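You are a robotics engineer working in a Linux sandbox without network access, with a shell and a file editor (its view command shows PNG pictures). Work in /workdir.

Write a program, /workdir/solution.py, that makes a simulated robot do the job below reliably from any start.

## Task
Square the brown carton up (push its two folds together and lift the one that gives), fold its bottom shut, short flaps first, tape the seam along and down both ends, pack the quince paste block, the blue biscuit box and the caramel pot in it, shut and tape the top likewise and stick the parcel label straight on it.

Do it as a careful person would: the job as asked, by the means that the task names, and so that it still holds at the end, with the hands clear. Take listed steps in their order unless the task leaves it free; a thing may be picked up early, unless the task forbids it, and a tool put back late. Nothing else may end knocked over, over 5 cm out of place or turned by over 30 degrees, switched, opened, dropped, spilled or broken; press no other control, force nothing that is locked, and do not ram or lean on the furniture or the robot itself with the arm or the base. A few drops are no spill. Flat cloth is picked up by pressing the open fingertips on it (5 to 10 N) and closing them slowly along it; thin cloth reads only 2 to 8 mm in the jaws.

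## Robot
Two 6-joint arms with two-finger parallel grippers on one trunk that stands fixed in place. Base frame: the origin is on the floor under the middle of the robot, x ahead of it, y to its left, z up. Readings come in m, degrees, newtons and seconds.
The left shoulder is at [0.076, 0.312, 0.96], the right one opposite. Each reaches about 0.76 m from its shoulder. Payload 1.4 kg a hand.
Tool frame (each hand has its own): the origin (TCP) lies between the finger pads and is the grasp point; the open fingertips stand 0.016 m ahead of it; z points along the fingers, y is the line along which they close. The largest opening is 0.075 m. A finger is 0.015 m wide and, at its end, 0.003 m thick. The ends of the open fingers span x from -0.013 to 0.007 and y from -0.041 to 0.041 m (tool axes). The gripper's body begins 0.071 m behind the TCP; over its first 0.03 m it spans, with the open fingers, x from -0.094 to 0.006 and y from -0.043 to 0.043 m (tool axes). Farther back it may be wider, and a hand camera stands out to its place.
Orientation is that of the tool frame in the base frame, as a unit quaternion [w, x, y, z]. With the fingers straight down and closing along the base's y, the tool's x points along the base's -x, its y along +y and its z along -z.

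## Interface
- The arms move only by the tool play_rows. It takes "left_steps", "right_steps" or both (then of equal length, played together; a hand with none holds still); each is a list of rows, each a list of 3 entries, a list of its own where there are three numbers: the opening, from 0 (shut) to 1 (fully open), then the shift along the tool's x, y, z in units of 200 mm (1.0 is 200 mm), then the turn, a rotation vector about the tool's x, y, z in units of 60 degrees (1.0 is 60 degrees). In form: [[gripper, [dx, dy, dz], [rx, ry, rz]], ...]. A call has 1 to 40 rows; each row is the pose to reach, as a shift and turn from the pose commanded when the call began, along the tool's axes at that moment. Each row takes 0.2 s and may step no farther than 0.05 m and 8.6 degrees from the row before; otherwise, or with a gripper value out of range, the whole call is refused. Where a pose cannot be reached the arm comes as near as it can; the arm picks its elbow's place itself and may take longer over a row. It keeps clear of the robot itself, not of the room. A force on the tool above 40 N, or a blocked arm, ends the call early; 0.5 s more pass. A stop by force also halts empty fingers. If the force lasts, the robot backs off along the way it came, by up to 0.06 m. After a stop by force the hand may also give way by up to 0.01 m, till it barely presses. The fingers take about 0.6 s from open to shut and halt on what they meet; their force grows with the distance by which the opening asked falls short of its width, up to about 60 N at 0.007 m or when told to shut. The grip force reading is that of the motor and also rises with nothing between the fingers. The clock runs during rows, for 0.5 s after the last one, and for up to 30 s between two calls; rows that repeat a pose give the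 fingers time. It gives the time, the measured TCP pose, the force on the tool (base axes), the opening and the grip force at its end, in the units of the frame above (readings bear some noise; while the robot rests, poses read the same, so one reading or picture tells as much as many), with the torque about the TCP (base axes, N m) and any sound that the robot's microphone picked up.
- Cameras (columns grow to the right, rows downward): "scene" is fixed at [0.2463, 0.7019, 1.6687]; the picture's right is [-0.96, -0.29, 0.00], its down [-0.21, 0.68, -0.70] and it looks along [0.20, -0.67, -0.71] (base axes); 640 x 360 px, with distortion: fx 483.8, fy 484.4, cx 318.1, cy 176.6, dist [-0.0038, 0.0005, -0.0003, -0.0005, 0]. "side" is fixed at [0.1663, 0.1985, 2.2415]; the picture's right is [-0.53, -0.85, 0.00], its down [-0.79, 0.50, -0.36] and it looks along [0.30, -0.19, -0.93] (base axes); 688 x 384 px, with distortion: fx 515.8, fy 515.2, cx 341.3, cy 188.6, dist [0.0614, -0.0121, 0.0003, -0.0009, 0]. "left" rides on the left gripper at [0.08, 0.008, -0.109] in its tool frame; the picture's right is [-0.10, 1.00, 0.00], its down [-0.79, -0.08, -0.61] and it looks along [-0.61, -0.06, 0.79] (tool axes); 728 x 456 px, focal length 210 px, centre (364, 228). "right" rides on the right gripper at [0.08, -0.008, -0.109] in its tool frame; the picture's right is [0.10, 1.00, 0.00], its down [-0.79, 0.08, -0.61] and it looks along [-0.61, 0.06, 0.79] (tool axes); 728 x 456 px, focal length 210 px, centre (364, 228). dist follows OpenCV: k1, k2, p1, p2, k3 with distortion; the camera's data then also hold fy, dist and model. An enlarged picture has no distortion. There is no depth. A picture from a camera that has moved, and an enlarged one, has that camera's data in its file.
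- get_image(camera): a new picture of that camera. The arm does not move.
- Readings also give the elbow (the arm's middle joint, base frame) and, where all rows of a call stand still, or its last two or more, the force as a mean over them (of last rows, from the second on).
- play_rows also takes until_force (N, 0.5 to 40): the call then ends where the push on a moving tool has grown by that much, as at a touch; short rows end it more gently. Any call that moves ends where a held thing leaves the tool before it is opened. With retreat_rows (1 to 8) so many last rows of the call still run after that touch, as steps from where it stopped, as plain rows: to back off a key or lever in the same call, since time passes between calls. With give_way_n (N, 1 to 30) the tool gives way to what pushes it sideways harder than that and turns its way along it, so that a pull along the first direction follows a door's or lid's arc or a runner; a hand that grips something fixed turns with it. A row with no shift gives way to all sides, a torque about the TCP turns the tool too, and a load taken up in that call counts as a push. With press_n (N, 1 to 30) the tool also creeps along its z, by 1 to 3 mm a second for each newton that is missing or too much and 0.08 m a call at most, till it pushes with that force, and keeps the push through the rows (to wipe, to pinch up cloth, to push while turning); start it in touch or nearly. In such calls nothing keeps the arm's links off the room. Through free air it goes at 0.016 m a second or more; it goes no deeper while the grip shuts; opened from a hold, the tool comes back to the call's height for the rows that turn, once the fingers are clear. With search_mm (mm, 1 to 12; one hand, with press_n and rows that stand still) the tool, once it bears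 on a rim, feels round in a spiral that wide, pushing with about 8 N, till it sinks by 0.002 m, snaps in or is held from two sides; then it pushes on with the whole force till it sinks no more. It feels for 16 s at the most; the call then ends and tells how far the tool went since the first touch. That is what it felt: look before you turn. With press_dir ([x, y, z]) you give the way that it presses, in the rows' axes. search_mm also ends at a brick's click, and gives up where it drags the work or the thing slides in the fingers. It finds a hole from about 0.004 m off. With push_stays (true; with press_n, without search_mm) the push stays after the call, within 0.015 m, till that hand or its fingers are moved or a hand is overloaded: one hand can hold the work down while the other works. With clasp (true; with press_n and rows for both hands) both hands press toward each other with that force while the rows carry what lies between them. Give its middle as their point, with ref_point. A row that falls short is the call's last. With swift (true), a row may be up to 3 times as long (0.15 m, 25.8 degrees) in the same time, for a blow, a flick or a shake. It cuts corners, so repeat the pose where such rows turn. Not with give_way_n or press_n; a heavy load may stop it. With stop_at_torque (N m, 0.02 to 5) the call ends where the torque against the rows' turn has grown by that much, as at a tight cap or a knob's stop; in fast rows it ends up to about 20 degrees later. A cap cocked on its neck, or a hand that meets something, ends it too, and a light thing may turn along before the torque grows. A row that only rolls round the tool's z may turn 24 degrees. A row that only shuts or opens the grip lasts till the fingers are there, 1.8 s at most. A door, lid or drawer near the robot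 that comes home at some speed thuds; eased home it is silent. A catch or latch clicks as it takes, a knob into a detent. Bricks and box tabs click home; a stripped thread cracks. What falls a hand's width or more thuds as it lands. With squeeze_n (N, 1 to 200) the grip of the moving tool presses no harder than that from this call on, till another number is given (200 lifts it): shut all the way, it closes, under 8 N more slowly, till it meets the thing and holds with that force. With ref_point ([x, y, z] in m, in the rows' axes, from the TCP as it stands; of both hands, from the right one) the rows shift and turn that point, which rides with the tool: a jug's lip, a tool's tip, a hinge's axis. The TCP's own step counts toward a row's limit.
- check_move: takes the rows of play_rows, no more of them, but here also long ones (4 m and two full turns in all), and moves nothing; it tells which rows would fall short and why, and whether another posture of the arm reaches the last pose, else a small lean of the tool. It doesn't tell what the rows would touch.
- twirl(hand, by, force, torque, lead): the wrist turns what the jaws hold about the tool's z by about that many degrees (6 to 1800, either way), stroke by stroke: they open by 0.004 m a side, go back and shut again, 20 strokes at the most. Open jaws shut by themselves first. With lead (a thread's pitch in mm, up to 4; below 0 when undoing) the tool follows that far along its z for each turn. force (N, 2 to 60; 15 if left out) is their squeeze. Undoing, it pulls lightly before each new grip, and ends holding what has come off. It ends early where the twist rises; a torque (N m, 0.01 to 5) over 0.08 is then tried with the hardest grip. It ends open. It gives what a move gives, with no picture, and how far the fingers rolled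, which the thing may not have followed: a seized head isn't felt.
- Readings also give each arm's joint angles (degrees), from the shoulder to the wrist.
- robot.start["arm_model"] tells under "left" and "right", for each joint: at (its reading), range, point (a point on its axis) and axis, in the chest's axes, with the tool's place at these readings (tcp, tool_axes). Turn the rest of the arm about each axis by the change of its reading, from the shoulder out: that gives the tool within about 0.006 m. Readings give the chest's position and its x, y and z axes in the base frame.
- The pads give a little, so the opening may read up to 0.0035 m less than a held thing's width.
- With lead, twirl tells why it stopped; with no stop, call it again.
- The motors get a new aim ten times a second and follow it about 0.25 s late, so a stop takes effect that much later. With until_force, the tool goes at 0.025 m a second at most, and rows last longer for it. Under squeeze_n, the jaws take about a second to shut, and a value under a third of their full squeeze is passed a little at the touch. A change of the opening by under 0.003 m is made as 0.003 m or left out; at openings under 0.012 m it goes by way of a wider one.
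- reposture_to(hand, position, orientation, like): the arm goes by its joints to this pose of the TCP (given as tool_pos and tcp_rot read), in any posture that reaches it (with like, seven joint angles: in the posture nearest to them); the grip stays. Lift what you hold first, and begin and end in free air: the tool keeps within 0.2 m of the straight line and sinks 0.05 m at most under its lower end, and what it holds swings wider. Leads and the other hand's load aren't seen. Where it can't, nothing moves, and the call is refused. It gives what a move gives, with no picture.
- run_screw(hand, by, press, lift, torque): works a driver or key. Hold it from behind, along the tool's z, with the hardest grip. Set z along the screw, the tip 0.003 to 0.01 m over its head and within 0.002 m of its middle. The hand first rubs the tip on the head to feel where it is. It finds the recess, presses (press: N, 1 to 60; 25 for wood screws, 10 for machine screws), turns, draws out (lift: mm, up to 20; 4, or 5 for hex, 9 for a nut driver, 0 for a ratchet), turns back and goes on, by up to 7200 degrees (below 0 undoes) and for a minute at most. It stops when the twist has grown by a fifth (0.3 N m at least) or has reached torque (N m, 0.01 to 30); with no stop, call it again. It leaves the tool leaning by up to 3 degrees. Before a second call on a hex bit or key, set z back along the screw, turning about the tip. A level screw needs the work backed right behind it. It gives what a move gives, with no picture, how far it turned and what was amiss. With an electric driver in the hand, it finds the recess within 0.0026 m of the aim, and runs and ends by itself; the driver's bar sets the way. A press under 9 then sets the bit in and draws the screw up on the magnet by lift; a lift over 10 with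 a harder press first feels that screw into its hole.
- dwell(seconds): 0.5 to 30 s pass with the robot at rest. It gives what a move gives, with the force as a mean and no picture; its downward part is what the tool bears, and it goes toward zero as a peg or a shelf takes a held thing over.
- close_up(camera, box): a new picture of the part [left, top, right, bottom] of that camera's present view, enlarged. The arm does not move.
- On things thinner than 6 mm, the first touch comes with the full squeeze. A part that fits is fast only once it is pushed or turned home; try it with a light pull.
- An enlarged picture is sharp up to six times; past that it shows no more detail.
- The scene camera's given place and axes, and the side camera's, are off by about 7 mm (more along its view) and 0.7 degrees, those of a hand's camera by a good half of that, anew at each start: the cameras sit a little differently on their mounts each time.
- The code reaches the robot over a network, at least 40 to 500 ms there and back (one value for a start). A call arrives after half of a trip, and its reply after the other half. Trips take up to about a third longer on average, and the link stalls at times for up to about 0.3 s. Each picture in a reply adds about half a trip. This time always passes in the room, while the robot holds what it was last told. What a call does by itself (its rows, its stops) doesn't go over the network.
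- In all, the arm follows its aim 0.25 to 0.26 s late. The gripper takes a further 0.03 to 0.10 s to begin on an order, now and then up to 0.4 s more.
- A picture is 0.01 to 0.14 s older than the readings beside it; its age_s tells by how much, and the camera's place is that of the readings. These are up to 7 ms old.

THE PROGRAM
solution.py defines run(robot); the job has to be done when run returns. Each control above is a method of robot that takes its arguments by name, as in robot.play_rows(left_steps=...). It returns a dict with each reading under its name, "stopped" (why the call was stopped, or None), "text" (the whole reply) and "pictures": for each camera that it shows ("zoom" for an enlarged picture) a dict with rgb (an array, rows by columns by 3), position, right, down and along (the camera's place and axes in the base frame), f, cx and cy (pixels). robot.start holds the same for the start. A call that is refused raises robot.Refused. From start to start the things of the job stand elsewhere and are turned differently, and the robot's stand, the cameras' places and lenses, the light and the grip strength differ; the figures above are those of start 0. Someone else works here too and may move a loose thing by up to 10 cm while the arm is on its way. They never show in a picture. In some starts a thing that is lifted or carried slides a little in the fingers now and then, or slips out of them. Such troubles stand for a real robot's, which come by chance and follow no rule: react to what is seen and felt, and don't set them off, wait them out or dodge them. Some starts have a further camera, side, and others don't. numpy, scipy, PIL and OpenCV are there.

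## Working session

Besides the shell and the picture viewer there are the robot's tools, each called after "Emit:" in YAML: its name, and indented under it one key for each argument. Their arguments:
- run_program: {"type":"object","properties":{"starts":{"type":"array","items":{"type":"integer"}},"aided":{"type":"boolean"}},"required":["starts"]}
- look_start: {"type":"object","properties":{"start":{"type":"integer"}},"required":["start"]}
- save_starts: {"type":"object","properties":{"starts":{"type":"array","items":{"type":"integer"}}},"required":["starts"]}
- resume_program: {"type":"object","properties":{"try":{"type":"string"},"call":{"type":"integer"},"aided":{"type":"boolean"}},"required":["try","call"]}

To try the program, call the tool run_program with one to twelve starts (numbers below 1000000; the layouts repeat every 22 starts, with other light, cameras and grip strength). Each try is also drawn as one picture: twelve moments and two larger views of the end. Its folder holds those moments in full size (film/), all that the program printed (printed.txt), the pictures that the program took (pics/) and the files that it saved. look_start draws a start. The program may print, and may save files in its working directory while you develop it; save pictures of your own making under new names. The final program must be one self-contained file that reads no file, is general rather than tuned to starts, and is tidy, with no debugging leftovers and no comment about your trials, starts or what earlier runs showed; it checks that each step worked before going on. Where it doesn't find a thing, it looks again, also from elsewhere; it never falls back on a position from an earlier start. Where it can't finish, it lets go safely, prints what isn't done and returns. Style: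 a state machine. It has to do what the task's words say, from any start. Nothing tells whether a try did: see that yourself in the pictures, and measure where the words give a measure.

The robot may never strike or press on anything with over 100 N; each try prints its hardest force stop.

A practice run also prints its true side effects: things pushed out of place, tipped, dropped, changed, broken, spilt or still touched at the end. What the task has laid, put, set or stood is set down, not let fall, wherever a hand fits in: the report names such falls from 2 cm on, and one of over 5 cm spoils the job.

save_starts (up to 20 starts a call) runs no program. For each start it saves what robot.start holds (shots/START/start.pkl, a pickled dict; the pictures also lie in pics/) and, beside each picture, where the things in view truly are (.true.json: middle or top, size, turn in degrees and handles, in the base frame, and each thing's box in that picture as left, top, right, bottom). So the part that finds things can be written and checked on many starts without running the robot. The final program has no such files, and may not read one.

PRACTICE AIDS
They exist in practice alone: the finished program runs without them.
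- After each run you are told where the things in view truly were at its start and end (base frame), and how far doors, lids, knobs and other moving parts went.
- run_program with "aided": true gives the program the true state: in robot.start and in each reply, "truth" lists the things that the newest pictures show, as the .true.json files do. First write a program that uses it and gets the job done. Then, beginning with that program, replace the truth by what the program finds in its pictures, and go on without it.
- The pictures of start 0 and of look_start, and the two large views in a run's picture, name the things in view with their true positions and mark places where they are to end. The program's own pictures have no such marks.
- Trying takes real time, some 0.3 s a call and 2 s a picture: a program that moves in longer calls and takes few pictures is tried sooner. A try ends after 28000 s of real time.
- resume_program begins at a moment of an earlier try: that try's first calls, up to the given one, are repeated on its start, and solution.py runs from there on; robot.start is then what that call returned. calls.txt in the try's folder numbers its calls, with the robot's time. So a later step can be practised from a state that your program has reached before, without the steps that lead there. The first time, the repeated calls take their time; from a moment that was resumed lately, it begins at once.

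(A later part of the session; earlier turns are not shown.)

```bash
cd /workdir/src; cat g_goods.py k_pack.py
```

```text
# ================================================================ handling the goods

PACKING_TILT = {QUINCE: 0, BISCUITS: 0, POT: -30}
CARRYING_TILTS = (-50, -42, -30, -15, 0, 15, 30)
GOODS_SQUEEZE = 12


def goods_grip(name, tilt):
    """The left hand's pose over a thing's place: it closes across the thing and leans along it."""
    return at_point((0, 0, KINDS[name].size[2] - 0.024), rot(Y, -tilt) @ aim(-Z, X))


def opening_for(thickness):
    return float(np.clip(thickness + 0.025, 0.057, 0.075))


def footprint(name):
    """A thing's outline as balls."""
    length, width, height = KINDS[name].size
    if name == POT:
        return vec((0, 0, height / 2, width / 2))
    return vec(*[(x, y, height / 2, 0.003) for x in np.linspace(-1, 1, 7) * length / 2 for y in np.linspace(-1, 1, 3) * width / 2])


def open_carton(W):
    """The carton with flared short flaps as obstacles."""
    return [block(W, (0, 0, -0.015), (LONG + 0.01, SHORT + 0.01, HIGH + FLAP)), block(W, (0, 0, 0.045), (LONG + 0.09, SHORT, 0.04))]


def surroundings(scene, name):
    """All that a thing and the hand on it have to keep clear of."""
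    flat = [block(on_table(scene.tube), (0, 0, 0), (HIGH + 2 * FLAP, LONG + SHORT, 0.02))] if scene.box is None else None
    return scene.obstacles(name) + (flat or open_carton(scene.rim()))


def grasps(rig, name, place, tilts, blocks, spare=0.0):
    """The ways to take a thing, best first, as (its frame, grip); with spare, they allow for a place that is a little off."""
    ways, hand = [], hand_balls(opening_for(KINDS[name].size[1]))
    for yaw in np.arange(0, 360, 15) if name == POT else (place[2], place[2] + 180):
        for tilt in tilts:
            S, G = on_table((*place[:2], yaw)), goods_grip(name, tilt)
            room = rig.room("left", S @ G)
            if room > 2 + 5 * spare:
                gap = min(clearance(shifted(S @ G, up * Z), hand, blocks) for up in (0, 0.02, 0.05))
                if gap > 0.003 + 0.006 * spare and clearance(S @ G, hand, [TABLE_TOP]) > 0.004:
                    ways.append((min(room, 15) + 1000 * min(gap, 0.02) - abs(tilt) / 5, S, G))
    return [way[1:] for way in sorted(ways, key=lambda way: -way[0])]


def packing_spot(scene):
    """Where the carton stands, with its seam from right to left, to be packed and to have its short flaps folded."""
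    return vec(max(0.425, 0.532 - scene.support((0.45, 0))), 0.01, 90)


def opening_spot(scene):
    """Where the flat carton has room for a hand at either fold."""
    return vec(np.clip(scene.places[LABEL][0] - 0.2, 0.42, 0.47), max(-0.11, scene.places[GUN][1] + 0.335), 0, 2)


def out_of_way(scene, name, place, margin=0.0):
    balls = footprint(name)
    return (apply(on_table(place), balls[:, :3])[:, 1] - balls[:, 3]).min() > opening_spot(scene)[1] + 0.275 + margin


def ready(scene, name, place, spare=0.0):
    """Whether a thing can be taken from there as it has to be held for packing."""
    blocks = scene.obstacles(name) + open_carton(rim_frame(packing_spot(scene), False))
    return bool(grasps(scene.rig, name, place, [PACKING_TILT[name]], blocks, spare))


def far_away(scene, name):
    return norm(scene.places[name][:2] - arm_base("left")[:2]) - 0.45


def lanes(scene, but):
    """The ways along which goods that are out of reach have to be drawn near, as obstacles."""
    blocks = []
    for name in scene.goods(but):
        place, length = scene.places[name], far_away(scene, name)
        if length > 0 and not grasps(scene.rig, name, place, CARRYING_TILTS, []):
            way = heading(vec(*place[:2], 0) - arm_base("left"))
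            blocks.append(block(on_table((*place[:2], way)), (-length / 2, 0, 0), (length + 0.06, 0.1, 0.1)))
    return blocks


def free_spots(scene, name, G):
    """Where a thing held with this grip can be set down beside the work area, best first."""
    blocks, here = surroundings(scene, name), scene.places[name]
    taken = blocks + lanes(scene, name)
    roomy = scene.support((0.5, 0.33)) > 0.03
    outward = -1 if name == POT and roomy else 1
    spots = [vec(x, y, yaw) for x in np.arange(0.28, 0.73, 0.01) for y in np.arange(0.2, 0.46, 0.015) if scene.support((x, y)) > 0.028
             for yaw in range(-90, 270, 30)]
    for spot in sorted(spots, key=lambda s: 2 * abs(s[1] - 0.33) - outward * s[0] + 0.1 * norm(s[:2] - here[:2]) + 0.08 * abs(sind(s[2]))):
        S = on_table(spot)
        if (out_of_way(scene, name, spot, 0.008) and clearance(S, footprint(name), taken) > (0.028 if roomy else 0.016)
                and scene.rig.room("left", S @ G) > 4 and clearance(S @ G, OPEN_HAND, blocks) > 0.008):
            yield spot


def hover(scene, hand, name, choose, width):
    """Brings the open hand over a thing, following it if it has moved; returns the thing's frame and the grip."""
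    rig, seen_from_afar = scene.rig, False
    for _ in range(4):
        way = choose(scene.places[name])
        if way is None:
            raise Trouble(f"the {name} can't be taken where it is")
        S, G = way
        rig.travel({hand: width}, **{hand: [rig.eased(hand, shifted(S @ G, up * Z)) for up in (0.16, 0.11)]})
        for low in (False, True):
            before = scene.places[name]
            if low:
                above = rig.eased(hand, shifted(S @ G, 0.045 * Z))
                rig.move(hand, above)
                rig.settle(**{hand: above})
            found = scene.see(name, [rig.look(hand)]) or seen_from_afar
            moved = scene.places[name] - before
            if not found or norm(moved[:2]) > 0.015 or name != POT and abs(wrap(moved[2], 180)) > 10:
                rig.move(hand, rig.eased(hand, shifted(S @ G, 0.15 * Z)))
                if not found:
                    scene.seek(name)
                    seen_from_afar = near(scene.places[name], before, 0.012, 10)
                break
            S = on_table((*scene.places[name][:2], heading(S[:3, 0]) + (0 if name == POT else wrap(moved[2], 180))))
        else:
            return S, G
    raise Trouble(f"the {name} doesn't stay in its place")


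def take(scene, hand, name, choose, thickness, squeeze):
    rig = scene.rig
    S, G = hover(scene, hand, name, choose, opening_for(thickness))
    rig.move(hand, *[rig.eased(hand, shifted(S @ G, up * Z)) for up in (0.04, 0.025)], S @ G, step=0.015)
    rig.settle(within=0.003, **{hand: S @ G})
    rig.jaws(squeeze, **{hand: 0})
    if not 0.76 * thickness < rig.opening(hand) < thickness + 0.005:
        raise Trouble(f"the {name} is not in the jaws")
    return S, G


def take_goods(scene, name, choose):
    S, G = take(scene, "left", name, choose, KINDS[name].size[1], GOODS_SQUEEZE)

    def put_back():
        scene.rig.travel(carrying=True, left=scene.rig.eased("left", shifted(S @ G, 0.2 * Z)))
        set_down(scene, name, S, G, 0.06)
    scene.put_back["left"] = put_back
    return S, G


def present_grip(rig, name, G):
    """The grip as the hand's camera shows it, since a thing may slide in the jaws."""
    kind, T = KINDS[name], rig.tool("left") @ inv(G)
    if rig.opening("left") < kind.size[1] / 2:
        raise Trouble(f"the {name} has slipped out")
    slid, plain = best_shift(rig.look("left"), [part[0][0] for part in kind.at(np.eye(4))], T, (np.arange(-0.026, 0.027, 0.0013), (-0.001, 0, 0.001), np.arange(-0.015, 0.007, 0.003)))
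    print('   grip', name[0], fm(1000 * slid), '%.2f' % plain, true_slide(rig, name, T))
    return pose(-slid * (1, 0, 1)) @ G if plain > 0.4 else G


def lower(scene, name, E, G, lift):
    """Lowers a thing from so high over the place E till it stands; returns the hand's pose."""
    rig = scene.rig
    P = E @ present_grip(rig, name, G)
    rig.move("left", *[rig.eased("left", shifted(P, up * Z)) for up in (lift, 0.015)], step=0.015, carrying=True)
    rig.settle(left=shifted(P, 0.015 * Z))
    rig.move("left", shifted(rig.cmd["left"], -0.018 * Z), step=0.01)
    scene.put_back["left"] = None
    scene.places[name] = vec(*E[:2, 3], heading(E[:3, 0]))
    return P


def set_down(scene, name, E, G, lift):
    rig, P = scene.rig, lower(scene, name, E, G, lift)
    rig.jaws(left=0.075)
    rig.move("left", *[rig.eased("left", shifted(P, up * Z)) for up in (0.04, 0.12)])
    if not scene.see(name, [rig.look("left")]):
        scene.seek(name)


def carrying_way(scene, name, S, E, G):
    """A thing's frames from S to E and how high to lift it: low, round the other things, or else over them."""
    rig, blocks, shift = scene.rig, surroundings(scene, name), (E - S)[:3, 3]
    roll = rig.motors("left", E @ G)[5] - rig.motors("left", S @ G)[5]
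    turn = roll + wrap(heading(E[:3, 0]) - heading(S[:3, 0]) - roll)
    ways = [[shifted(S, s * shift + bow * sind(180 * s) * toward(heading(shift) + 90)) @ placed(0, 0, 0, s * turn) for s in np.linspace(0, 1, 13)]
            for bow in sorted(np.linspace(-0.18, 0.18, 13), key=abs)]
    for way in ways:
        if all(scene.support(T[:2, 3]) > 0.02 and clearance(T, footprint(name), blocks) > 0.014
               and clearance(shifted(T @ G, 0.015 * Z), OPEN_HAND, blocks) > 0.005 and rig.room("left", T @ G) > 0 for T in way[1:]):
            return way, 0.02
    return ways[0], 0.07


def carry(scene, name, suits):
    """Takes a thing and carries it over the best free spot that suits(spot, its frame, grip).

    Returns the spot's frame, the grip and the height, or None if there is no such way."""
    rig, plan = scene.rig, {}

    def choose(place):
        for S, G in grasps(rig, name, place, CARRYING_TILTS, surroundings(scene, name))[:6]:
            plan["spot"] = next((spot for spot in free_spots(scene, name, G) if suits(spot, S, G)), None)
            if plan["spot"] is not None:
                return S, G
        return None
    if choose(scene.places[name]) is None:
        return None
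    S, G = take_goods(scene, name, choose)
    way, lift = carrying_way(scene, name, S, on_table(plan["spot"]), G)
    print('   carry', name[0], fm(plan["spot"] * (1000, 1000, 1)), lift)
    rig.move("left", *[rig.eased("left", shifted(T @ G, lift * Z)) for T in way], carrying=True)
    return way[-1], G, lift


def set_aside(scene, name, for_packing):
    """Sets a thing beside the work area; tells whether it had a way to do so."""
    held = carry(scene, name, lambda spot, S, G: not for_packing or ready(scene, name, spot, 1))
    if held:
        set_down(scene, name, *held)
    return bool(held)


def white_side(scene, look):
    """The way that the white face of a box on its side looks."""
    T, (_, thick, high) = on_table(scene.places[look]), KINDS[look].size
    view = max(scene.views(T[:3, 3], 0.1, ["left"]), key=lambda view: abs(unit((view.T - T)[:3, 3]) @ T[:3, 1]))
    side = np.sign((view.T - T)[:3, 3] @ T[:3, 1])
    patch = apply(T, [[(x, side * thick / 2, 0.8 * high) for x in np.linspace(-0.03, 0.03, 15)]])
    return side * T[:3, 1] * (1 if among(colour_at(view, view.project(patch)), (WHITE, CARDBOARD)).mean() > 0.4 else -1)


def lay_flat(scene, name):
    """Tips a box that has fallen on its side back over its lower edge, where there is room for that."""
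    rig, look = scene.rig, ON_SIDE[name]
    blocks, white, (_, thick, high) = surroundings(scene, look), white_side(scene, look), KINDS[look].size
    plan = {}

    def suits(spot, S, G, up):
        E, sense = on_table(spot), -np.sign(up @ S[:3, 1])
        plan["tips"] = [E @ turned(inv(E), X, -sense * a, sense * thick / 2 * Y) for a in (15, 30, 44, 58)]
        flat, last = E @ pose(sense * (thick + high) / 2 * Y), plan["tips"][-1] @ E @ G
        return (scene.support(flat[:2, 3]) > 0.04 and clearance(flat, footprint(name), blocks) > 0.02
                and rig.room("left", last) > 3 and clearance(last, hand_balls(thick + 0.01), blocks + [TABLE_TOP]) > 0.004)
    held = carry(scene, look, lambda *way: suits(*way, white)) or carry(scene, look, lambda *way: suits(*way, -white))
    if not held:
        raise Trouble(f"the {name} can't be laid flat")
    P = lower(scene, look, *held)
    rig.move("left", *[tip @ P for tip in plan["tips"]], turn=5)
    P = plan["tips"][-1] @ P
    P = shifted(P, 0.012 * np.sign(P[2, 1]) * P[:3, 1])
    back = P @ pose(-0.06 * Z)
    rig.jaws(left=thick + 0.008)
    rig.go({"left": P, "width": {"left": thick + 0.032}}, step=0.004)
    rig.move("left", rig.eased("left", back), rig.eased("left", shifted(back, 0.12 * Z)), step=0.012)
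    scene.seek(name, look)


def hooks(name, place):
    """Ways to get the fingers' straight edge behind a thing, best first: over its far edge, else round a far corner.

    Each is the hand's pose, the force with which it bears on the thing, and the shift that it gives it."""
    length, width, height = KINDS[name].size
    top, corners = vec(*place[:2], TABLE + height), apply(on_table(place), KINDS[name].bodies[0])
    way = heading(top - arm_base("left"))
    askew = wrap(place[2] - way, 180)
    edge = width / 2 if name == POT else 1 / max(abs(2 * cosd(askew) / length), abs(2 * sind(askew) / width))
    for pitch in range(54, 23 if name == POT else 29, -2):
        yield at_point(top + edge * toward(way), aim(toward(way, pitch), -Z), STRAIGHT_EDGE - 0.015 * Z), -3 * Z, -0.09 * toward(way)
    sense = math.copysign(1, askew)
    for swing in sense * np.arange(40, -5, -1):
        across = toward(way + swing + 90 * sense)
        corner = vec(*corners[np.argmin(corners @ across), :2], TABLE + 0.026)
        yield at_point(corner, aim(toward(way + swing, 19), across - 0.25 * Z), STRAIGHT_EDGE - 0.006 * Z), across, 0.04 * across - 0.005 * toward(way)


def draw_near(scene, name):
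    """Draws a thing that is too far to be taken toward the left shoulder."""
    rig, place, blocks = scene.rig, scene.places[name], scene.obstacles(name) + [TABLE_TOP]
    for T, force, shift in hooks(name, place):
        if rig.room("left", T) > 3 and min(clearance(shifted(T, s * shift), hand_balls(0.014), blocks) for s in (0, 0.5, 1)) > 0.008:
            break
    else:
        raise Trouble(f"the {name} is out of reach")
    print('   draw', fm(T[:3, 2], 2), fm(T[:3, 1], 2))
    off = -0.014 * unit(force)
    scene.approach(name, "left", 0.014 if force[2] else 0, [rig.eased("left", shifted(T, off + up * Z)) for up in (0.13, 0.04)], 0.025)
    rig.move("left", shifted(T, off), *[rig.order("left", shifted(T, s * shift), force) for s in np.linspace(0, 1, 4)], step=0.006)
    rig.move("left", *[rig.eased("left", shifted(T, shift + off + up * Z)) for up in (0, 0.1)], step=0.015)
    scene.places[name] = place + shift
    for other in scene.goods():
        if norm(scene.places[other][:2] - scene.places[name][:2]) < 0.13:
            scene.seek(other)


def bring_near(scene, name):
    """Draws a thing nearer, or first sets aside what is in its way."""
    for other in scene.goods(name):
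        in_lane = clearance(on_table(scene.places[other]), footprint(other), lanes(scene, other)) < 0.012
        if in_lane and (set_aside(scene, other, True) or set_aside(scene, other, False)):
            return
    draw_near(scene, name)


def make_ready(scene, name):
    """Brings a thing toward a place from where it can be packed, or else moves its nearest neighbour."""
    if set_aside(scene, name, True):
        return
    if far_away(scene, name) > 0:
        return bring_near(scene, name)
    nearest = sorted(scene.goods(), key=lambda other: norm(scene.places[other][:2] - scene.places[name][:2]))
    if not any(set_aside(scene, other, False) for other in nearest):
        raise Trouble(f"the {name} can't be taken where it is")


def clear_table(scene):
    """Sets the goods beside the work area; where there is room, so that they can be taken for packing."""
    for _ in range(16):
        todo = sorted(GOODS, key=lambda name: -scene.places[name][1])
        waiting = [name for name in todo if not out_of_way(scene, name, scene.places[name])]
        if not waiting:
            for name in todo:
                if not ready(scene, name, scene.places[name]):
                    set_aside(scene, name, True)
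            return
        if any(set_aside(scene, name, True) for name in waiting) or any(set_aside(scene, name, False) for name in waiting):
            continue
        far = max(waiting, key=lambda name: far_away(scene, name))
        if far_away(scene, far) > 0:
            bring_near(scene, far)
        elif not any(set_aside(scene, name, False) for name in todo[::-1] if name not in waiting):
            break
    raise Trouble("the goods are still in the way")


# ================================================================ turning the carton over and packing it

PACKING = {POT: (-0.066, 0.0), BISCUITS: (0.032, 0.0), QUINCE: (0.032, 0.042)}   # in this order: place along the seam, height above the floor


def sideways(hand, tip, inward, camera, tilt):
    """The pose whose fingers point inward and down by the tilt, as far as the wrist can swing."""
    T = at_point(tip, aim(inward, camera))
    for _ in range(3):
        ahead = unit((apply(T, WRIST_IN_TOOL) - arm_base(hand)) * (1, 1, 0))
        share = max(inward @ ahead, 0.12)
        z = math.sqrt(1 - share ** 2) * side_of(hand) * cross(ahead, Z) + share * ahead - max(math.tan(math.radians(tilt)), 0.3 * share) * Z
        T = at_point(tip, aim(z, camera), vec(-0.003, 0, 0.016))
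    return T


def clasping(rig, width):
    """What gives both hands' commands for the long walls on either side of a frame F in the carton."""
    def clasp(F, roll, tilt, push=6.0, gap=0.0):
        stage = {}
        for h in HANDS:
            out = side_of(h) * F[:3, 1]
            T = sideways(h, F[:3, 3] + (SHORT / 2 + CARD + gap) * out, -out, F[:3, :3] @ rot(Y, roll) @ X, tilt)
            stage[h] = rig.order(h, shifted(T, abs(T[:3, 1] @ out) * width / 2 * out), push * (0.08 * Z - out))
        return stage
    return clasp


def cramped(rig, stage):
    """Whether the right wrist would come too near to the robot's body."""
    return clearance(pose(chain("right", rig.motors("right", stage["right"]))[0][3]), vec((0, 0, 0, 0.042)), [ROBOT_BODY]) < 0


def turn_over(scene):
    """Clasps the carton by its long walls, rolls it over in the air and sets it on its taped bottom."""
    rig, W, depth, width = scene.rig, scene.rim(), 0.066, 0.045
    clasp, x = clasping(rig, width), packing_spot(scene)[0] + 0.01
    along = next((a for a in (0, 0.007, 0.014, 0.021) if not cramped(rig, clasp(W @ pose((a, 0, -depth)), 0, 7, 0, 0.022))), 0.028)
    first, high, last = W @ pose((along, 0, -depth)), pose((0.43, 0, TABLE + 0.185)), pose((x - along, -0.07, TABLE + depth + CARD))
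    arrive(scene, {h: width for h in HANDS}, **clasp(first, 0, 7, 0, 0.022))
    rig.go(clasp(first, 0, 7, 0), clasp(first, 0, 7), step=0.008)
    rig.go(*[clasp(shifted(blend(first, high, s), 0.015 * sind(180 * s) * Z), 0, 7 - 7 * s) for s in np.linspace(0.1, 1, 10)], step=0.015)
    rig.go(*[clasp(high, roll, 0) for roll in range(10, 181, 10)], turn=6)
    rig.go(*[clasp(blend(high, shifted(last, 0.02 * Z), s), 180, 20 * s) for s in np.linspace(0.2, 1, 5)], step=0.015)
    rig.go(clasp(shifted(last, -0.003 * Z), 180, 20), step=0.006)
    rig.go(clasp(last, 180, 20, 0), clasp(last, 180, 20, 0, 0.025), step=0.008)
    rig.go(clasp(shifted(last, 0.17 * Z), 180, 30, 0, 0.04))
    scene.box, scene.legs = vec(x, -0.07, 0, scene.box[3], *UPRIGHT), False


def shove(scene, spot):
    """Slides the folded carton toward a spot between both hands: along its seam, where it may slip, or else across it."""
    rig, W, here, clasp = scene.rig, scene.rim(), scene.box[:3], clasping(scene.rig, 0.075)
    turn = wrap(spot[2] - here[2], 180)
    ways = np.column_stack([toward(here[2]), toward(here[2] + 90 + turn / 2)])
    along, across = np.linalg.solve(ways[:2], (spot - here)[:2])
    lengthwise = abs(along) > min(0.05, max(abs(across), abs(turn) / 300))
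    change = ways[:, 0] * along if lengthwise else ways[:, 1] * across + turn * Z
    holds = [pose((x, 0, -0.06 if scene.legs else -0.022)) for x in (0, 0.015, 0.03)]
    hold = next((F for F in holds if not cramped(rig, clasp(W @ F, 90, 50, 0, 0.02))), holds[-1])
    way = [rim_frame(here + s * change, scene.legs) @ hold for s in np.linspace(0, 1, 9)]
    push = 14 if lengthwise and not scene.legs else 6
    arrive(scene, {h: 0.075 for h in HANDS}, **clasp(way[0], 90, 50, 0, 0.02))
    rig.go(clasp(way[0], 90, 50, 0), *[clasp(F, 90, 50, push) for F in way], clasp(way[-1], 90, 50, 0), clasp(way[-1], 90, 50, 0, 0.02), step=0.01)
    rig.go(clasp(shifted(way[-1], 0.13 * Z), 90, 50, 0, 0.03))
    scene.box[:3] += change


def shift_open_carton(scene, spot):
    """Slides the open carton to a spot by the middle of a long flap."""
    rig = scene.rig
    carry_by_flap(scene, spot, pose((0.01, 0.072, 0.052), lean_axes(30, 0, 180)))
    rig.jaws(right=0.03)
    rig.move("right", rig.eased("right", rig.cmd["right"] @ pose(-0.075 * Z)))


def take_again(scene, name, G):
    """Takes hold of a thing that has fallen into the carton, if the hand has room there; returns its frame or None."""
    rig, W, view = scene.rig, scene.rim(), scene.rig.look("left")
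    walls = [block(W, middle, size) for s in (-1, 1) for middle, size in (((0, s * (SHORT / 2 + 0.01), -0.015), (LONG, 0.02, HIGH + FLAP)),
                                                                          ((s * (LONG / 2 + 0.01), 0, -HIGH / 2), (0.02, SHORT, HIGH)))]
    play = (vec(LONG, SHORT) - KINDS[name].size[:2]) / 2 + 0.004
    frames = [W @ placed(0, 0, 2 * CARD - HIGH + level, yaw) for level in {0, PACKING[name][1]} for yaw in ([0] if name == POT else range(-48, 49, 4))]
    shifts = (np.arange(-play[0], play[0], 0.003), np.arange(-play[1], play[1], 0.0025), (0,))
    shift, plain, S = max(((*best_shift(view, [KINDS[name].face], F, shifts, 0), F) for F in frames), key=lambda found: found[1])
    S = S @ pose(shift)
    way = [shifted(S @ G, up * Z) for up in (0.1, 0.05, 0.03, 0)]
    print('   inside', fm(1000 * (inv(W) @ S)[:3, 3]), '%.0f %.2f' % (heading((inv(W) @ S)[:3, 0]), plain), true_slide(rig, name, S))
    if plain < 0.62 or rig.room("left", S @ G) < 1 or min(clearance(T, OPEN_HAND, walls) for T in way) < -0.004:
        return None
    rig.move("left", *[rig.eased("left", T) for T in way[:3]], step=0.015)
    rig.settle(left=way[2])
    rig.move("left", shifted(rig.cmd["left"], -0.03 * Z), step=0.01)
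    rig.jaws(GOODS_SQUEEZE, left=0)
    return S


def pack(scene, name):
    """Sets a thing down at its place in the carton; it comes from the table, or from where it has fallen in."""
    rig, (along, level), G = scene.rig, PACKING[name], goods_grip(name, PACKING_TILT[name])
    E = scene.rim() @ pose((along, 0, 2 * CARD - HIGH + level))

    def above(height):
        """The hand's pose with the thing so high over its place; higher up it keeps nearer to the middle."""
        return rig.eased("left", E @ pose((-along * np.interp(height + level, (0.02, 0.12), (0, 0.45)), 0, height)) @ G)
    over = above(0.19 - level)
    if name in scene.places:
        S, _ = take_goods(scene, name, lambda place: next(iter(grasps(rig, name, place, [PACKING_TILT[name]], surroundings(scene, name))), None))
        rig.travel(carrying=True, left=[*[rig.eased("left", shifted(S @ G, up * Z)) for up in (0.04, 0.12, 0.2)], over])
        scene.confirm_carton(["left"])
        G = present_grip(rig, name, G)
        rig.move("left", above(0.17 - level), above(0.125 - level), above(0.075 - level), above(0.018), step=0.015, carrying=True)
    else:
        rig.travel({"left": 0.075}, left=[rig.eased("left", shifted(over, 0.06 * Z)), over])
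        S = take_again(scene, name, G)
        if S is None:
            return print(f"The {name} stays as it has fallen into the carton.")
        rig.move("left", rig.eased("left", shifted(S @ G, (E[2, 3] - S[2, 3] + 0.04) * Z)), above(0.04), above(0.018), step=0.015, carrying=True)
    rig.settle(left=above(0.018))
    rig.move("left", shifted(rig.cmd["left"], -0.021 * Z), step=0.008)
    print('   down', fm(1000 * (inv(E) @ rig.tool("left") @ inv(G))[:3, 3]))
    if rig.opening("left") < KINDS[name].size[1] / 2:
        raise Trouble(f"the {name} has slipped out")
    if (inv(E) @ rig.tool("left") @ inv(G))[2, 3] > 0.016:
        raise Trouble(f"the {name} doesn't go down into the carton")
    scene.put_back["left"] = None
    scene.places.pop(name, None)
    rig.jaws(left=0.072)
    rig.move("left", above(0.05), above(0.125 - level), over, step=0.02)
```

```bash
cd /workdir; cat src/x8.py; grep -n "" runs/100_start51/log.txt | cut -c1-260 | sed -n 1,200p | grep -n -i -A14 "MARK turn" | head -60
```

```text
import builtins
LOG=open('log.txt','w',buffering=1)
def print(*a,**k): builtins.print(*a,**k,file=LOG)
say=builtins.print
def report(job):
    scene,rig=job.scene,job.rig; th=rig.robot.fresh
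    try:
        if scene.box is None: tube_err(scene,'  ',scene.share[0])
        else: box_err(scene,'  ',scene.share[0])
        if scene.share[1]: print('   (wide search %d)'%scene.share[1])
        if scene.box is not None:
            b,z,_=true_box(th,scene.box[2]); F=placed(b[0],b[1],z,b[2])
            if job.done and job.done[-1] in GOODS:
                print('   goods',*[n[0]+fm(1000*apply(inv(F),t['centre']))+'y%.0f t%.0f'%(wrap(t['yaw']-b[2],180),t['tilt']) for n in job.done if n in GOODS for t in [rig.robot.th.get(TRUE_NAME[n])] if t])
            if 'top taped' in job.done and 'parcel label' in th:
                t=th['parcel label']; print('   true label',fm(1000*apply(inv(F),t['centre'])),'yaw%.0f'%wrap(t['yaw']+90-b[2],180),'tilt',t['tilt'],fm(1000*(vec(*t['foot_top_z'])-z)))
    except Exception as e: print('   report failed',repr(e))
class Stop(Exception): pass
def run(robot):
    scene,rig,extra=begin(robot)
    job=Job.__new__(Job); job.rig,job.scene,job.done,job.tries=rig,scene,[],collections.Counter(); state='survey'; trail=[]
    job.spot=None
    if extra: state,job.done,job.tries=extra[:3]; job.spot=extra[3] if len(extra)>3 else None if scene.box is None else scene.box[:3].copy()
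    if 'INSPECT' in TRACE: state='inspect'
    if RESUME and abs(robot.start['t']-rig.now['t'])>15:
        rig.note(robot.start); rig.astray=set(HANDS)
        for h in HANDS: rig.sent[h],rig.cmd[h],rig.width[h]=rig.read_pose(h),rig.true_pose(h,rig.joints(h)),rig.opening(h)
        rig.look('scene'); rig.look('left')
        for n in GOODS:
            if n in scene.places and TRUE_NAME[n] in rig.robot.th: scene.places[n]=true_place(rig.robot.th,n)
    tracing=[False]; _play=Rig.play
    def play(self,*a,**k):
        try: _play(self,*a,**k)
        finally:
            if tracing[0] in ('square','drag','stand') and scene.box is None:
                T,sq,fl=true_carton(rig); F=T@inv(FLAT_TO_TUBE); lf=apply(F,(0,.175,0)); rf=apply(F,vec(0,-.035,CARD)+SHORT*vec(0,-cosd(sq),sind(sq)))
                print('  @%d'%rig.robot.n,'lf',fm(1000*(lf-TABLE*Z)),'yaw%.0f sq%.0f tilt%.0f rz%.0f'%(heading(F[:3,0]),sq,math.degrees(math.acos(min(1,F[2,2]))),1000*(rf[2]-TABLE)),'l',fm(1000*(apply(rig.tool('left'),TIP)-lf)),'r',fm(1000*(apply(rig.tool('right'),TIP)-rf)),'o%.0f'%(1000*rig.opening('right')),*[fm(rig.now[h+'_wrist_force']) for h in HANDS],'lean',*['%.0f'%math.degrees(math.asin(rig.tool(h)[1,2])) for h in HANDS])
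            elif tracing[0] and scene.box is None:
                n=rig.robot.n; print('  @%d'%n,*[k[0]+fm(true_place(rig.robot.th,k)*(1000,1000,1)) for k in GOODS],fm(1000*apply(rig.tool('left'),STRAIGHT_EDGE)),fm(rig.now['left_wrist_force']))
            if tracing[0] and scene.box is not None:
                n=rig.robot.n; rig.robot.fresh={}; save_views([rig.zoom(scene.overview,scene.rim()[:3,3],0.17)],'z%03d'%n,dict(rig.robot.fresh))
                try:
                    t,z,tilt=true_box(rig.robot.fresh,scene.box[2]); F=inv(placed(t[0],t[1],z,t[2]))
                    print('  @%d'%n,fm(t*(1000,1000,1,1,1,1,1,1)),'tilt%.0f'%tilt,*[h[0]+fm(1000*apply(F@rig.tool(h),STRAIGHT_EDGE))+'o%.0f'%(1000*rig.opening(h)) for h in HANDS],fm(rig.now['left_wrist_force']))
                except Exception as e: print('  @%d'%n,repr(e))
    Rig.play=play; _go=Rig.go
    def go(self,*st,**k):
        if tracing[0] and 'split' in TRACE:
            for s in st: _go(self,s,**k)
        else: _go(self,*st,**k)
    Rig.go=go
    def wrap_state(name):
        f=getattr(job,name)
        def g():
            if name!='inspect':
                tries=job.tries.copy(); tries[name,len(job.done)]-=1
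                if scene.overview is not None: mark(scene,'%s%d'%(name,rig.robot.n),(name,job.done,tries,job.spot))
                if name in STOP_AT and trail: raise Stop()
                trail.append(name)
            tracing[0]=name in TRACE and name
            try: r=f()
            except (Trouble,robot.Refused) as e:
                trail.append('!%d[%s]'%(rig.robot.n,str(e)[:60])); status(rig,'\n   at trouble'); save_views([rig.look('scene')],'t%03d'%rig.robot.n,dict(rig.robot.th)); show_truth(rig); raise
            if name=='inspect': report(job)
            if name in ('survey','clear','recover'): things(scene,'  ')
            return r
        setattr(job,name,g)
    for n,f in list(Job.__dict__.items()):
        if callable(f) and n not in ('__init__','work','let_go','unpacked','tried','reach','at_spot'): wrap_state(n)
    try: job.work(state)
    except Stop: pass
    except Exception: traceback.print_exc(file=LOG); trail.append('CRASH')
    say(' '.join(trail)); say(job.done)

59:59:MARK turn322 t611
60-60:   confirm (-3,-2,1) 0.52
61-61:   [327 play_rows] the right forearm leant on something, up to 29 N
62-62:   [328 play_rows] the right forearm leant on something, up to 43 N | hardest press of base, trunk or arm so far: 42 N | stopped in row 1 (right hand): the arm was blocked (forearm on the robot's body)
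63-63:
64-64:   at trouble L p(478,-155,848) e(0,-0,0) 0.0d F(1,-1,-1) o45.4 | R p(383,-365,855) e(-0,0,-0) 0.0d F(0,0,-2) o44.6
65-65: T: sq90.2 bb=90 bt=1 fb=90 ft=1 lb=90 lt=1 rb=90 p(424,-261,861) x(-0.00,-0.00,-1.00) y(0.92,-0.40,0.00)
66-66:turn: stopped in row 1 (right hand): the arm was blocked (forearm on the robot's body); the commanded pose is now the measured one
67-67:   [330 dwell] hardest press of base, trunk or arm so far: 42 N
68-68:   [332 play_rows] hardest press of base, trunk or arm so far: 42 N
69-69:   [333 play_rows] right hand out of reach, approached as far as the arm can: row 3 (row 3: the arm would meet the robot's body; short by 0.006 m and 1.0 degrees) | hardest press of base, trunk or arm so far: 42 N
70-70:letting go: the right hand can't get there
71-71:   [335 play_rows] hardest press of base, trunk or arm so far: 42 N
72-72:   [336 play_rows] hardest press of base, trunk or arm so far: 42 N
73-73:   [337 play_rows] hardest press of base, trunk or arm so far: 42 N
--
76:76:MARK turn341 t645
77-77:   [343 play_rows] hardest press of base, trunk or arm so far: 42 N
78-78:   confirm (-4,-5,3) 0.57
79-79:   [347 play_rows] the right forearm leant on something, up to 21 N | hardest press of base, trunk or arm so far: 42 N
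80-80:   [348 play_rows] the right forearm leant on something, up to 22 N | hardest press of base, trunk or arm so far: 42 N
81-81:   [349 play_rows] the right forearm leant on something, up to 43 N | hardest press of base, trunk or arm so far: 42 N | stopped in row 1 (right hand): the arm was blocked (forearm on the robot's body)
82-82:
83-83:   at trouble L p(479,-155,849) e(1,1,2) 0.6d F(0,-0,-0) o45.4 | R p(382,-365,854) e(0,0,0) 0.0d F(1,-1,-0) o44.6
84-84: T: sq90.2 bb=90 bt=1 fb=90 ft=1 lb=90 lt=1 rb=90 p(424,-261,861) x(-0.00,-0.00,-1.00) y(0.92,-0.40,0.00)
85-85:turn: stopped in row 1 (right hand): the arm was blocked (forearm on the robot's body); the commanded pose is now the measured one
86-86:   [351 dwell] hardest press of base, trunk or arm so far: 42 N
87-87:   [353 play_rows] hardest press of base, trunk or arm so far: 42 N
88-88:   [354 play_rows] hardest press of base, trunk or arm so far: 42 N
89-89:   [355 play_rows] hardest press of base, trunk or arm so far: 42 N
90-90:   [357 play_rows] hardest press of base, trunk or arm so far: 42 N
--
95:95:MARK turn362 t682
96-96:   [364 play_rows] hardest press of base, trunk or arm so far: 42 N
97-97:   confirm (-6,-7,0) 0.54
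98-98:   [368 play_rows] the right forearm leant on something, up to 24 N | hardest press of base, trunk or arm so far: 42 N
99-99:   [369 play_rows] the right forearm leant on something, up to 35 N | hardest press of base, trunk or arm so far: 42 N
100-100:   [370 play_rows] right hand out of reach, approached as far as the arm can: row 1 (row 1: the arm would meet the robot's body; short by 0.005 m and 0.0 degrees) | the right forearm leant on something, up to 44 N | har
101-101:
102-102:   at trouble L p(477,-155,848) e(0,1,1) 0.7d F(-1,0,-1) o45.4 | R p(382,-364,855) e(0,-0,-0) 0.0d F(0,-1,0) o44.6
103-103: T: sq90.2 bb=90 bt=1 fb=90 ft=1 lb=90 lt=1 rb=90 p(424,-261,861) x(-0.00,-0.00,-1.00) y(0.92,-0.40,0.00)
104-104:turn: the right hand can't get there
105-105:   [372 dwell] hardest press of base, trunk or arm so far: 43 N
106-106:   [374 play_rows] hardest press of base, trunk or arm so far: 43 N
107-107:   [375 play_rows] right hand out of reach, approached as far as the arm can: row 4 (row 4: joint 5, 6 at its end (1 is at the shoulder); short by 0.028 m and 1.0 degrees) | hardest press of base, trunk or arm so far: 4
108-108:letting go: the right hand can't get there
109-109:   [377 play_rows] hardest press of base, trunk or arm so far: 43 N
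--
114:114:MARK turn384 t719
115-115:   [385 play_rows] hardest press of base, trunk or arm so far: 43 N
116-116:   confirm (-6,-7,-0) 0.59
117-117:   [389 play_rows] the right forearm leant on something, up to 22 N | hardest press of base, trunk or arm so far: 43 N
118-118:   [390 play_rows] the right forearm leant on something, up to 20 N | hardest press of base, trunk or arm so far: 43 N
119-119:   [391 play_rows] hardest press of base, trunk or arm so far: 43 N
120-120:   [392 play_rows] hardest press of base, trunk or arm so far: 43 N
121-121:   [393 play_rows] hardest press of base, trunk or arm so far: 43 N
122-122:   [394 play_rows] hardest press of base, trunk or arm so far: 43 N
123-123:   [395 play_rows] hardest press of base, trunk or arm so far: 43 N
124-124:   [396 play_rows] hardest press of base, trunk or arm so far: 43 N
125-125:   [397 play_rows] hardest press of base, trunk or arm so far: 43 N
```

```bash
cd /workdir; sed -n 34,60p runs/100_start51/log.txt | cut -c1-330; for s in 78 80 51 48 62 37 61 21 22; do echo -n "$s: "; grep -B1 -m1 "MARK turn" runs/100_start$s/log.txt | head -1 | cut -c1-120;  grep -m1 "spot" runs/100_start$s/log.txt; done; grep -h -c "leant on" runs/100_start*/log.txt | tr '\n' ' '; echo; grep "leant on" runs/100_start*/log.txt | grep -v start51 | cut -c1-150 | head -20
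```

```text
   box (426,-262,-22,90,49,87,51,87) e (6,1,-0,-1,2,-1,-0,-1)  a0.92
MARK tape197 t382
 slid (4.6,-0.9,23.8) 0 -22.6 a10 [[52. 31.]] R(355,-246,42)T(341,-240,-25,89,98,67)
 slid (4.7,-0.6,23.2) 0 -22.0 a9 [[54. 34.]] R(131,-158,37)T(121,-88,45,48,10,-10)
   confirm (-1,0,-0) 0.91
   hold (-55,3,6)
 slid (4.0,-1.4,22.5) 0 -21.4 a9 [[48. 40.]] box (-14,-10,10) [[107.   6.]] R(157,2,-46)T(151,71,-30,80,3,-14)
 130,-44(132,-2,-48)0 130,-44(130,-2,-47)0 120,-44(124,4,-41)0 120,-44(124,5,-44)0 120,-44(123,4,-42)0
   at trouble L p(377,-232,931) e(29,-85,150) 28.0d F(-6,5,24) o29.9 | R p(535,-299,1087) e(15,-15,-24) 8.6d F(7,-4,-2) o22.0
 T: sq90.2 bb=90 fb=90 ft=1 lb=90 rb=90 p(425,-262,861) x(0.00,0.00,-1.00) y(0.93,-0.38,0.00)
tape: the tape doesn't stick
   taped (0.0,0.0,0.0,0.0,0.0,0.0,0.0,0.0,0.0,0.0,0.0,0.0)
   box (425,-261,-24,90,52,87,52,87) e (5,1,0,-1,1,-1,-1,-1)  a0.90
MARK tape246 t465
 slid (-7.9,-0.6,1.1) 9 3.8 a-1 [[77. 12.]] R(374,-261,80)T(389,-240,70,-105,-95,88)
 slid (-6.4,-1.0,8.5) 9 -8.9 a4 [[70.  9.]] R(127,-140,32)T(142,-128,31,48,5,-4)
   confirm (-0,0,-0) 0.92
   hold (-57,0,5)
 slid (-7.5,-1.1,9.1) 8 -7.7 a4 [[55.  9.]] box (-14,-8,4) [[108.  13.]] R(157,9,-39)T(156,13,-37,80,1,-2)
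 130,-44(133,1,-45)0 120,-44(128,3,-41)1 120,-44(129,2,-41)1 120,-30(129,-3,-30)1 120,-14(126,-2,-16)2 120,-44(129,0,-37)3 120,-44(129,1,-43)4 120,-30(128,1,-32)4 120,-14(126,0,-18)5 120,-12(121,-1,-14)5 124,22(123,-1,19)5 97,22(99,0,22)5 95,14(87,-8,9)5 80,14(89,-7,9)5 60,14(77,-2,8)6 45,14(53,1,8)7 slid (-6.7,-1.9,9.1) 9 -8.8 
 20,14(8,2,7)10 -10,14(-18,3,8)11 -40,14(-44,2,9)13 -70,14(-71,-0,7)14 -89,14(-87,-2,8)15 -100,20(-100,2,18)15 slid (-6.3,-1.8,9.4) 9 -8.9 a4 [[74. 11.]] box (-2,-4,-1) [[36.  0.]] R(-100,6,17)T(-105,5,23,43,1,-1)
 -129,18(-128,7,19)15 -126,-32(-127,-1,-31)15 -120,-32(-123,0,-34)15 -120,-32(-122,-0,-34)15 -120,-32(-122,-1,-35)16 -120,-32(-122,-0,-33)16 -120,-16(-120,1,-14)17 -120,-35(-122,2,-28)18 -120,-35(-122,2,-34)18 -120,-50(-124,2,-48)19   [310 play_rows] heard: snap
 -120,-50(-125,-0,-55)0
   taped (1.0,1.0,1.0,1.0,1.0,1.0,1.0,1.0,1.0,1.0,1.0,1.0)
   box (425,-261,-24,90,90,90,90,90) e (6,1,1,-1,-2,-1,-8,0)  a0.89
MARK turn322 t611
   confirm (-3,-2,1) 0.52
78:    box (421,-148,-4,90,90,90,90,90) e (-4,-3,-0,0,-3,-5,-4,0)  a0.93
   spot (0.41,-0.15,-4.00) 9.6
80:    box (447,-178,-11,90,90,90,90,90) e (-2,-3,0,0,-3,-1,-3,0)  a0.96
   spot (0.44,-0.18,-10.00) 10.0
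51:    box (425,-261,-24,90,90,90,90,90) e (6,1,1,-1,-2,-1,-8,0)  a0.89
   spot (0.41,-0.25,-22.00) 6.3
48:    box (461,-236,-21,90,90,90,90,90) e (-4,7,0,-0,-5,-8,0,-9)  a0.96
   spot (0.45,-0.22,-18.00) 7.5
62:    box (435,-188,-11,90,90,90,90,90) e (-1,7,-1,0,-3,1,-7,0)  a0.94
   spot (0.43,-0.18,-10.00) 10.0
37:    box (453,-241,-19,90,90,90,90,90) e (-2,-1,0,-0,-3,1,1,0)  a0.95
   spot (0.45,-0.24,-18.00) 5.8
61:    box (438,-183,-12,91,90,90,90,90) e (-5,-1,0,-0,-4,1,-1,0)  a0.94
   spot (0.43,-0.18,-10.00) 10.0
21:    box (434,-186,-11,90,90,90,90,90) e (4,0,-0,0,-6,-7,1,-6)  a0.96
   spot (0.43,-0.18,-10.00) 10.0
22:    box (458,-231,-20,90,90,90,90,90) e (3,-1,1,-0,-1,-8,2,-9)  a0.95
   spot (0.45,-0.23,-18.00) 5.4
0 0 0 0 10 0 0 0 0 0 0 0 
```

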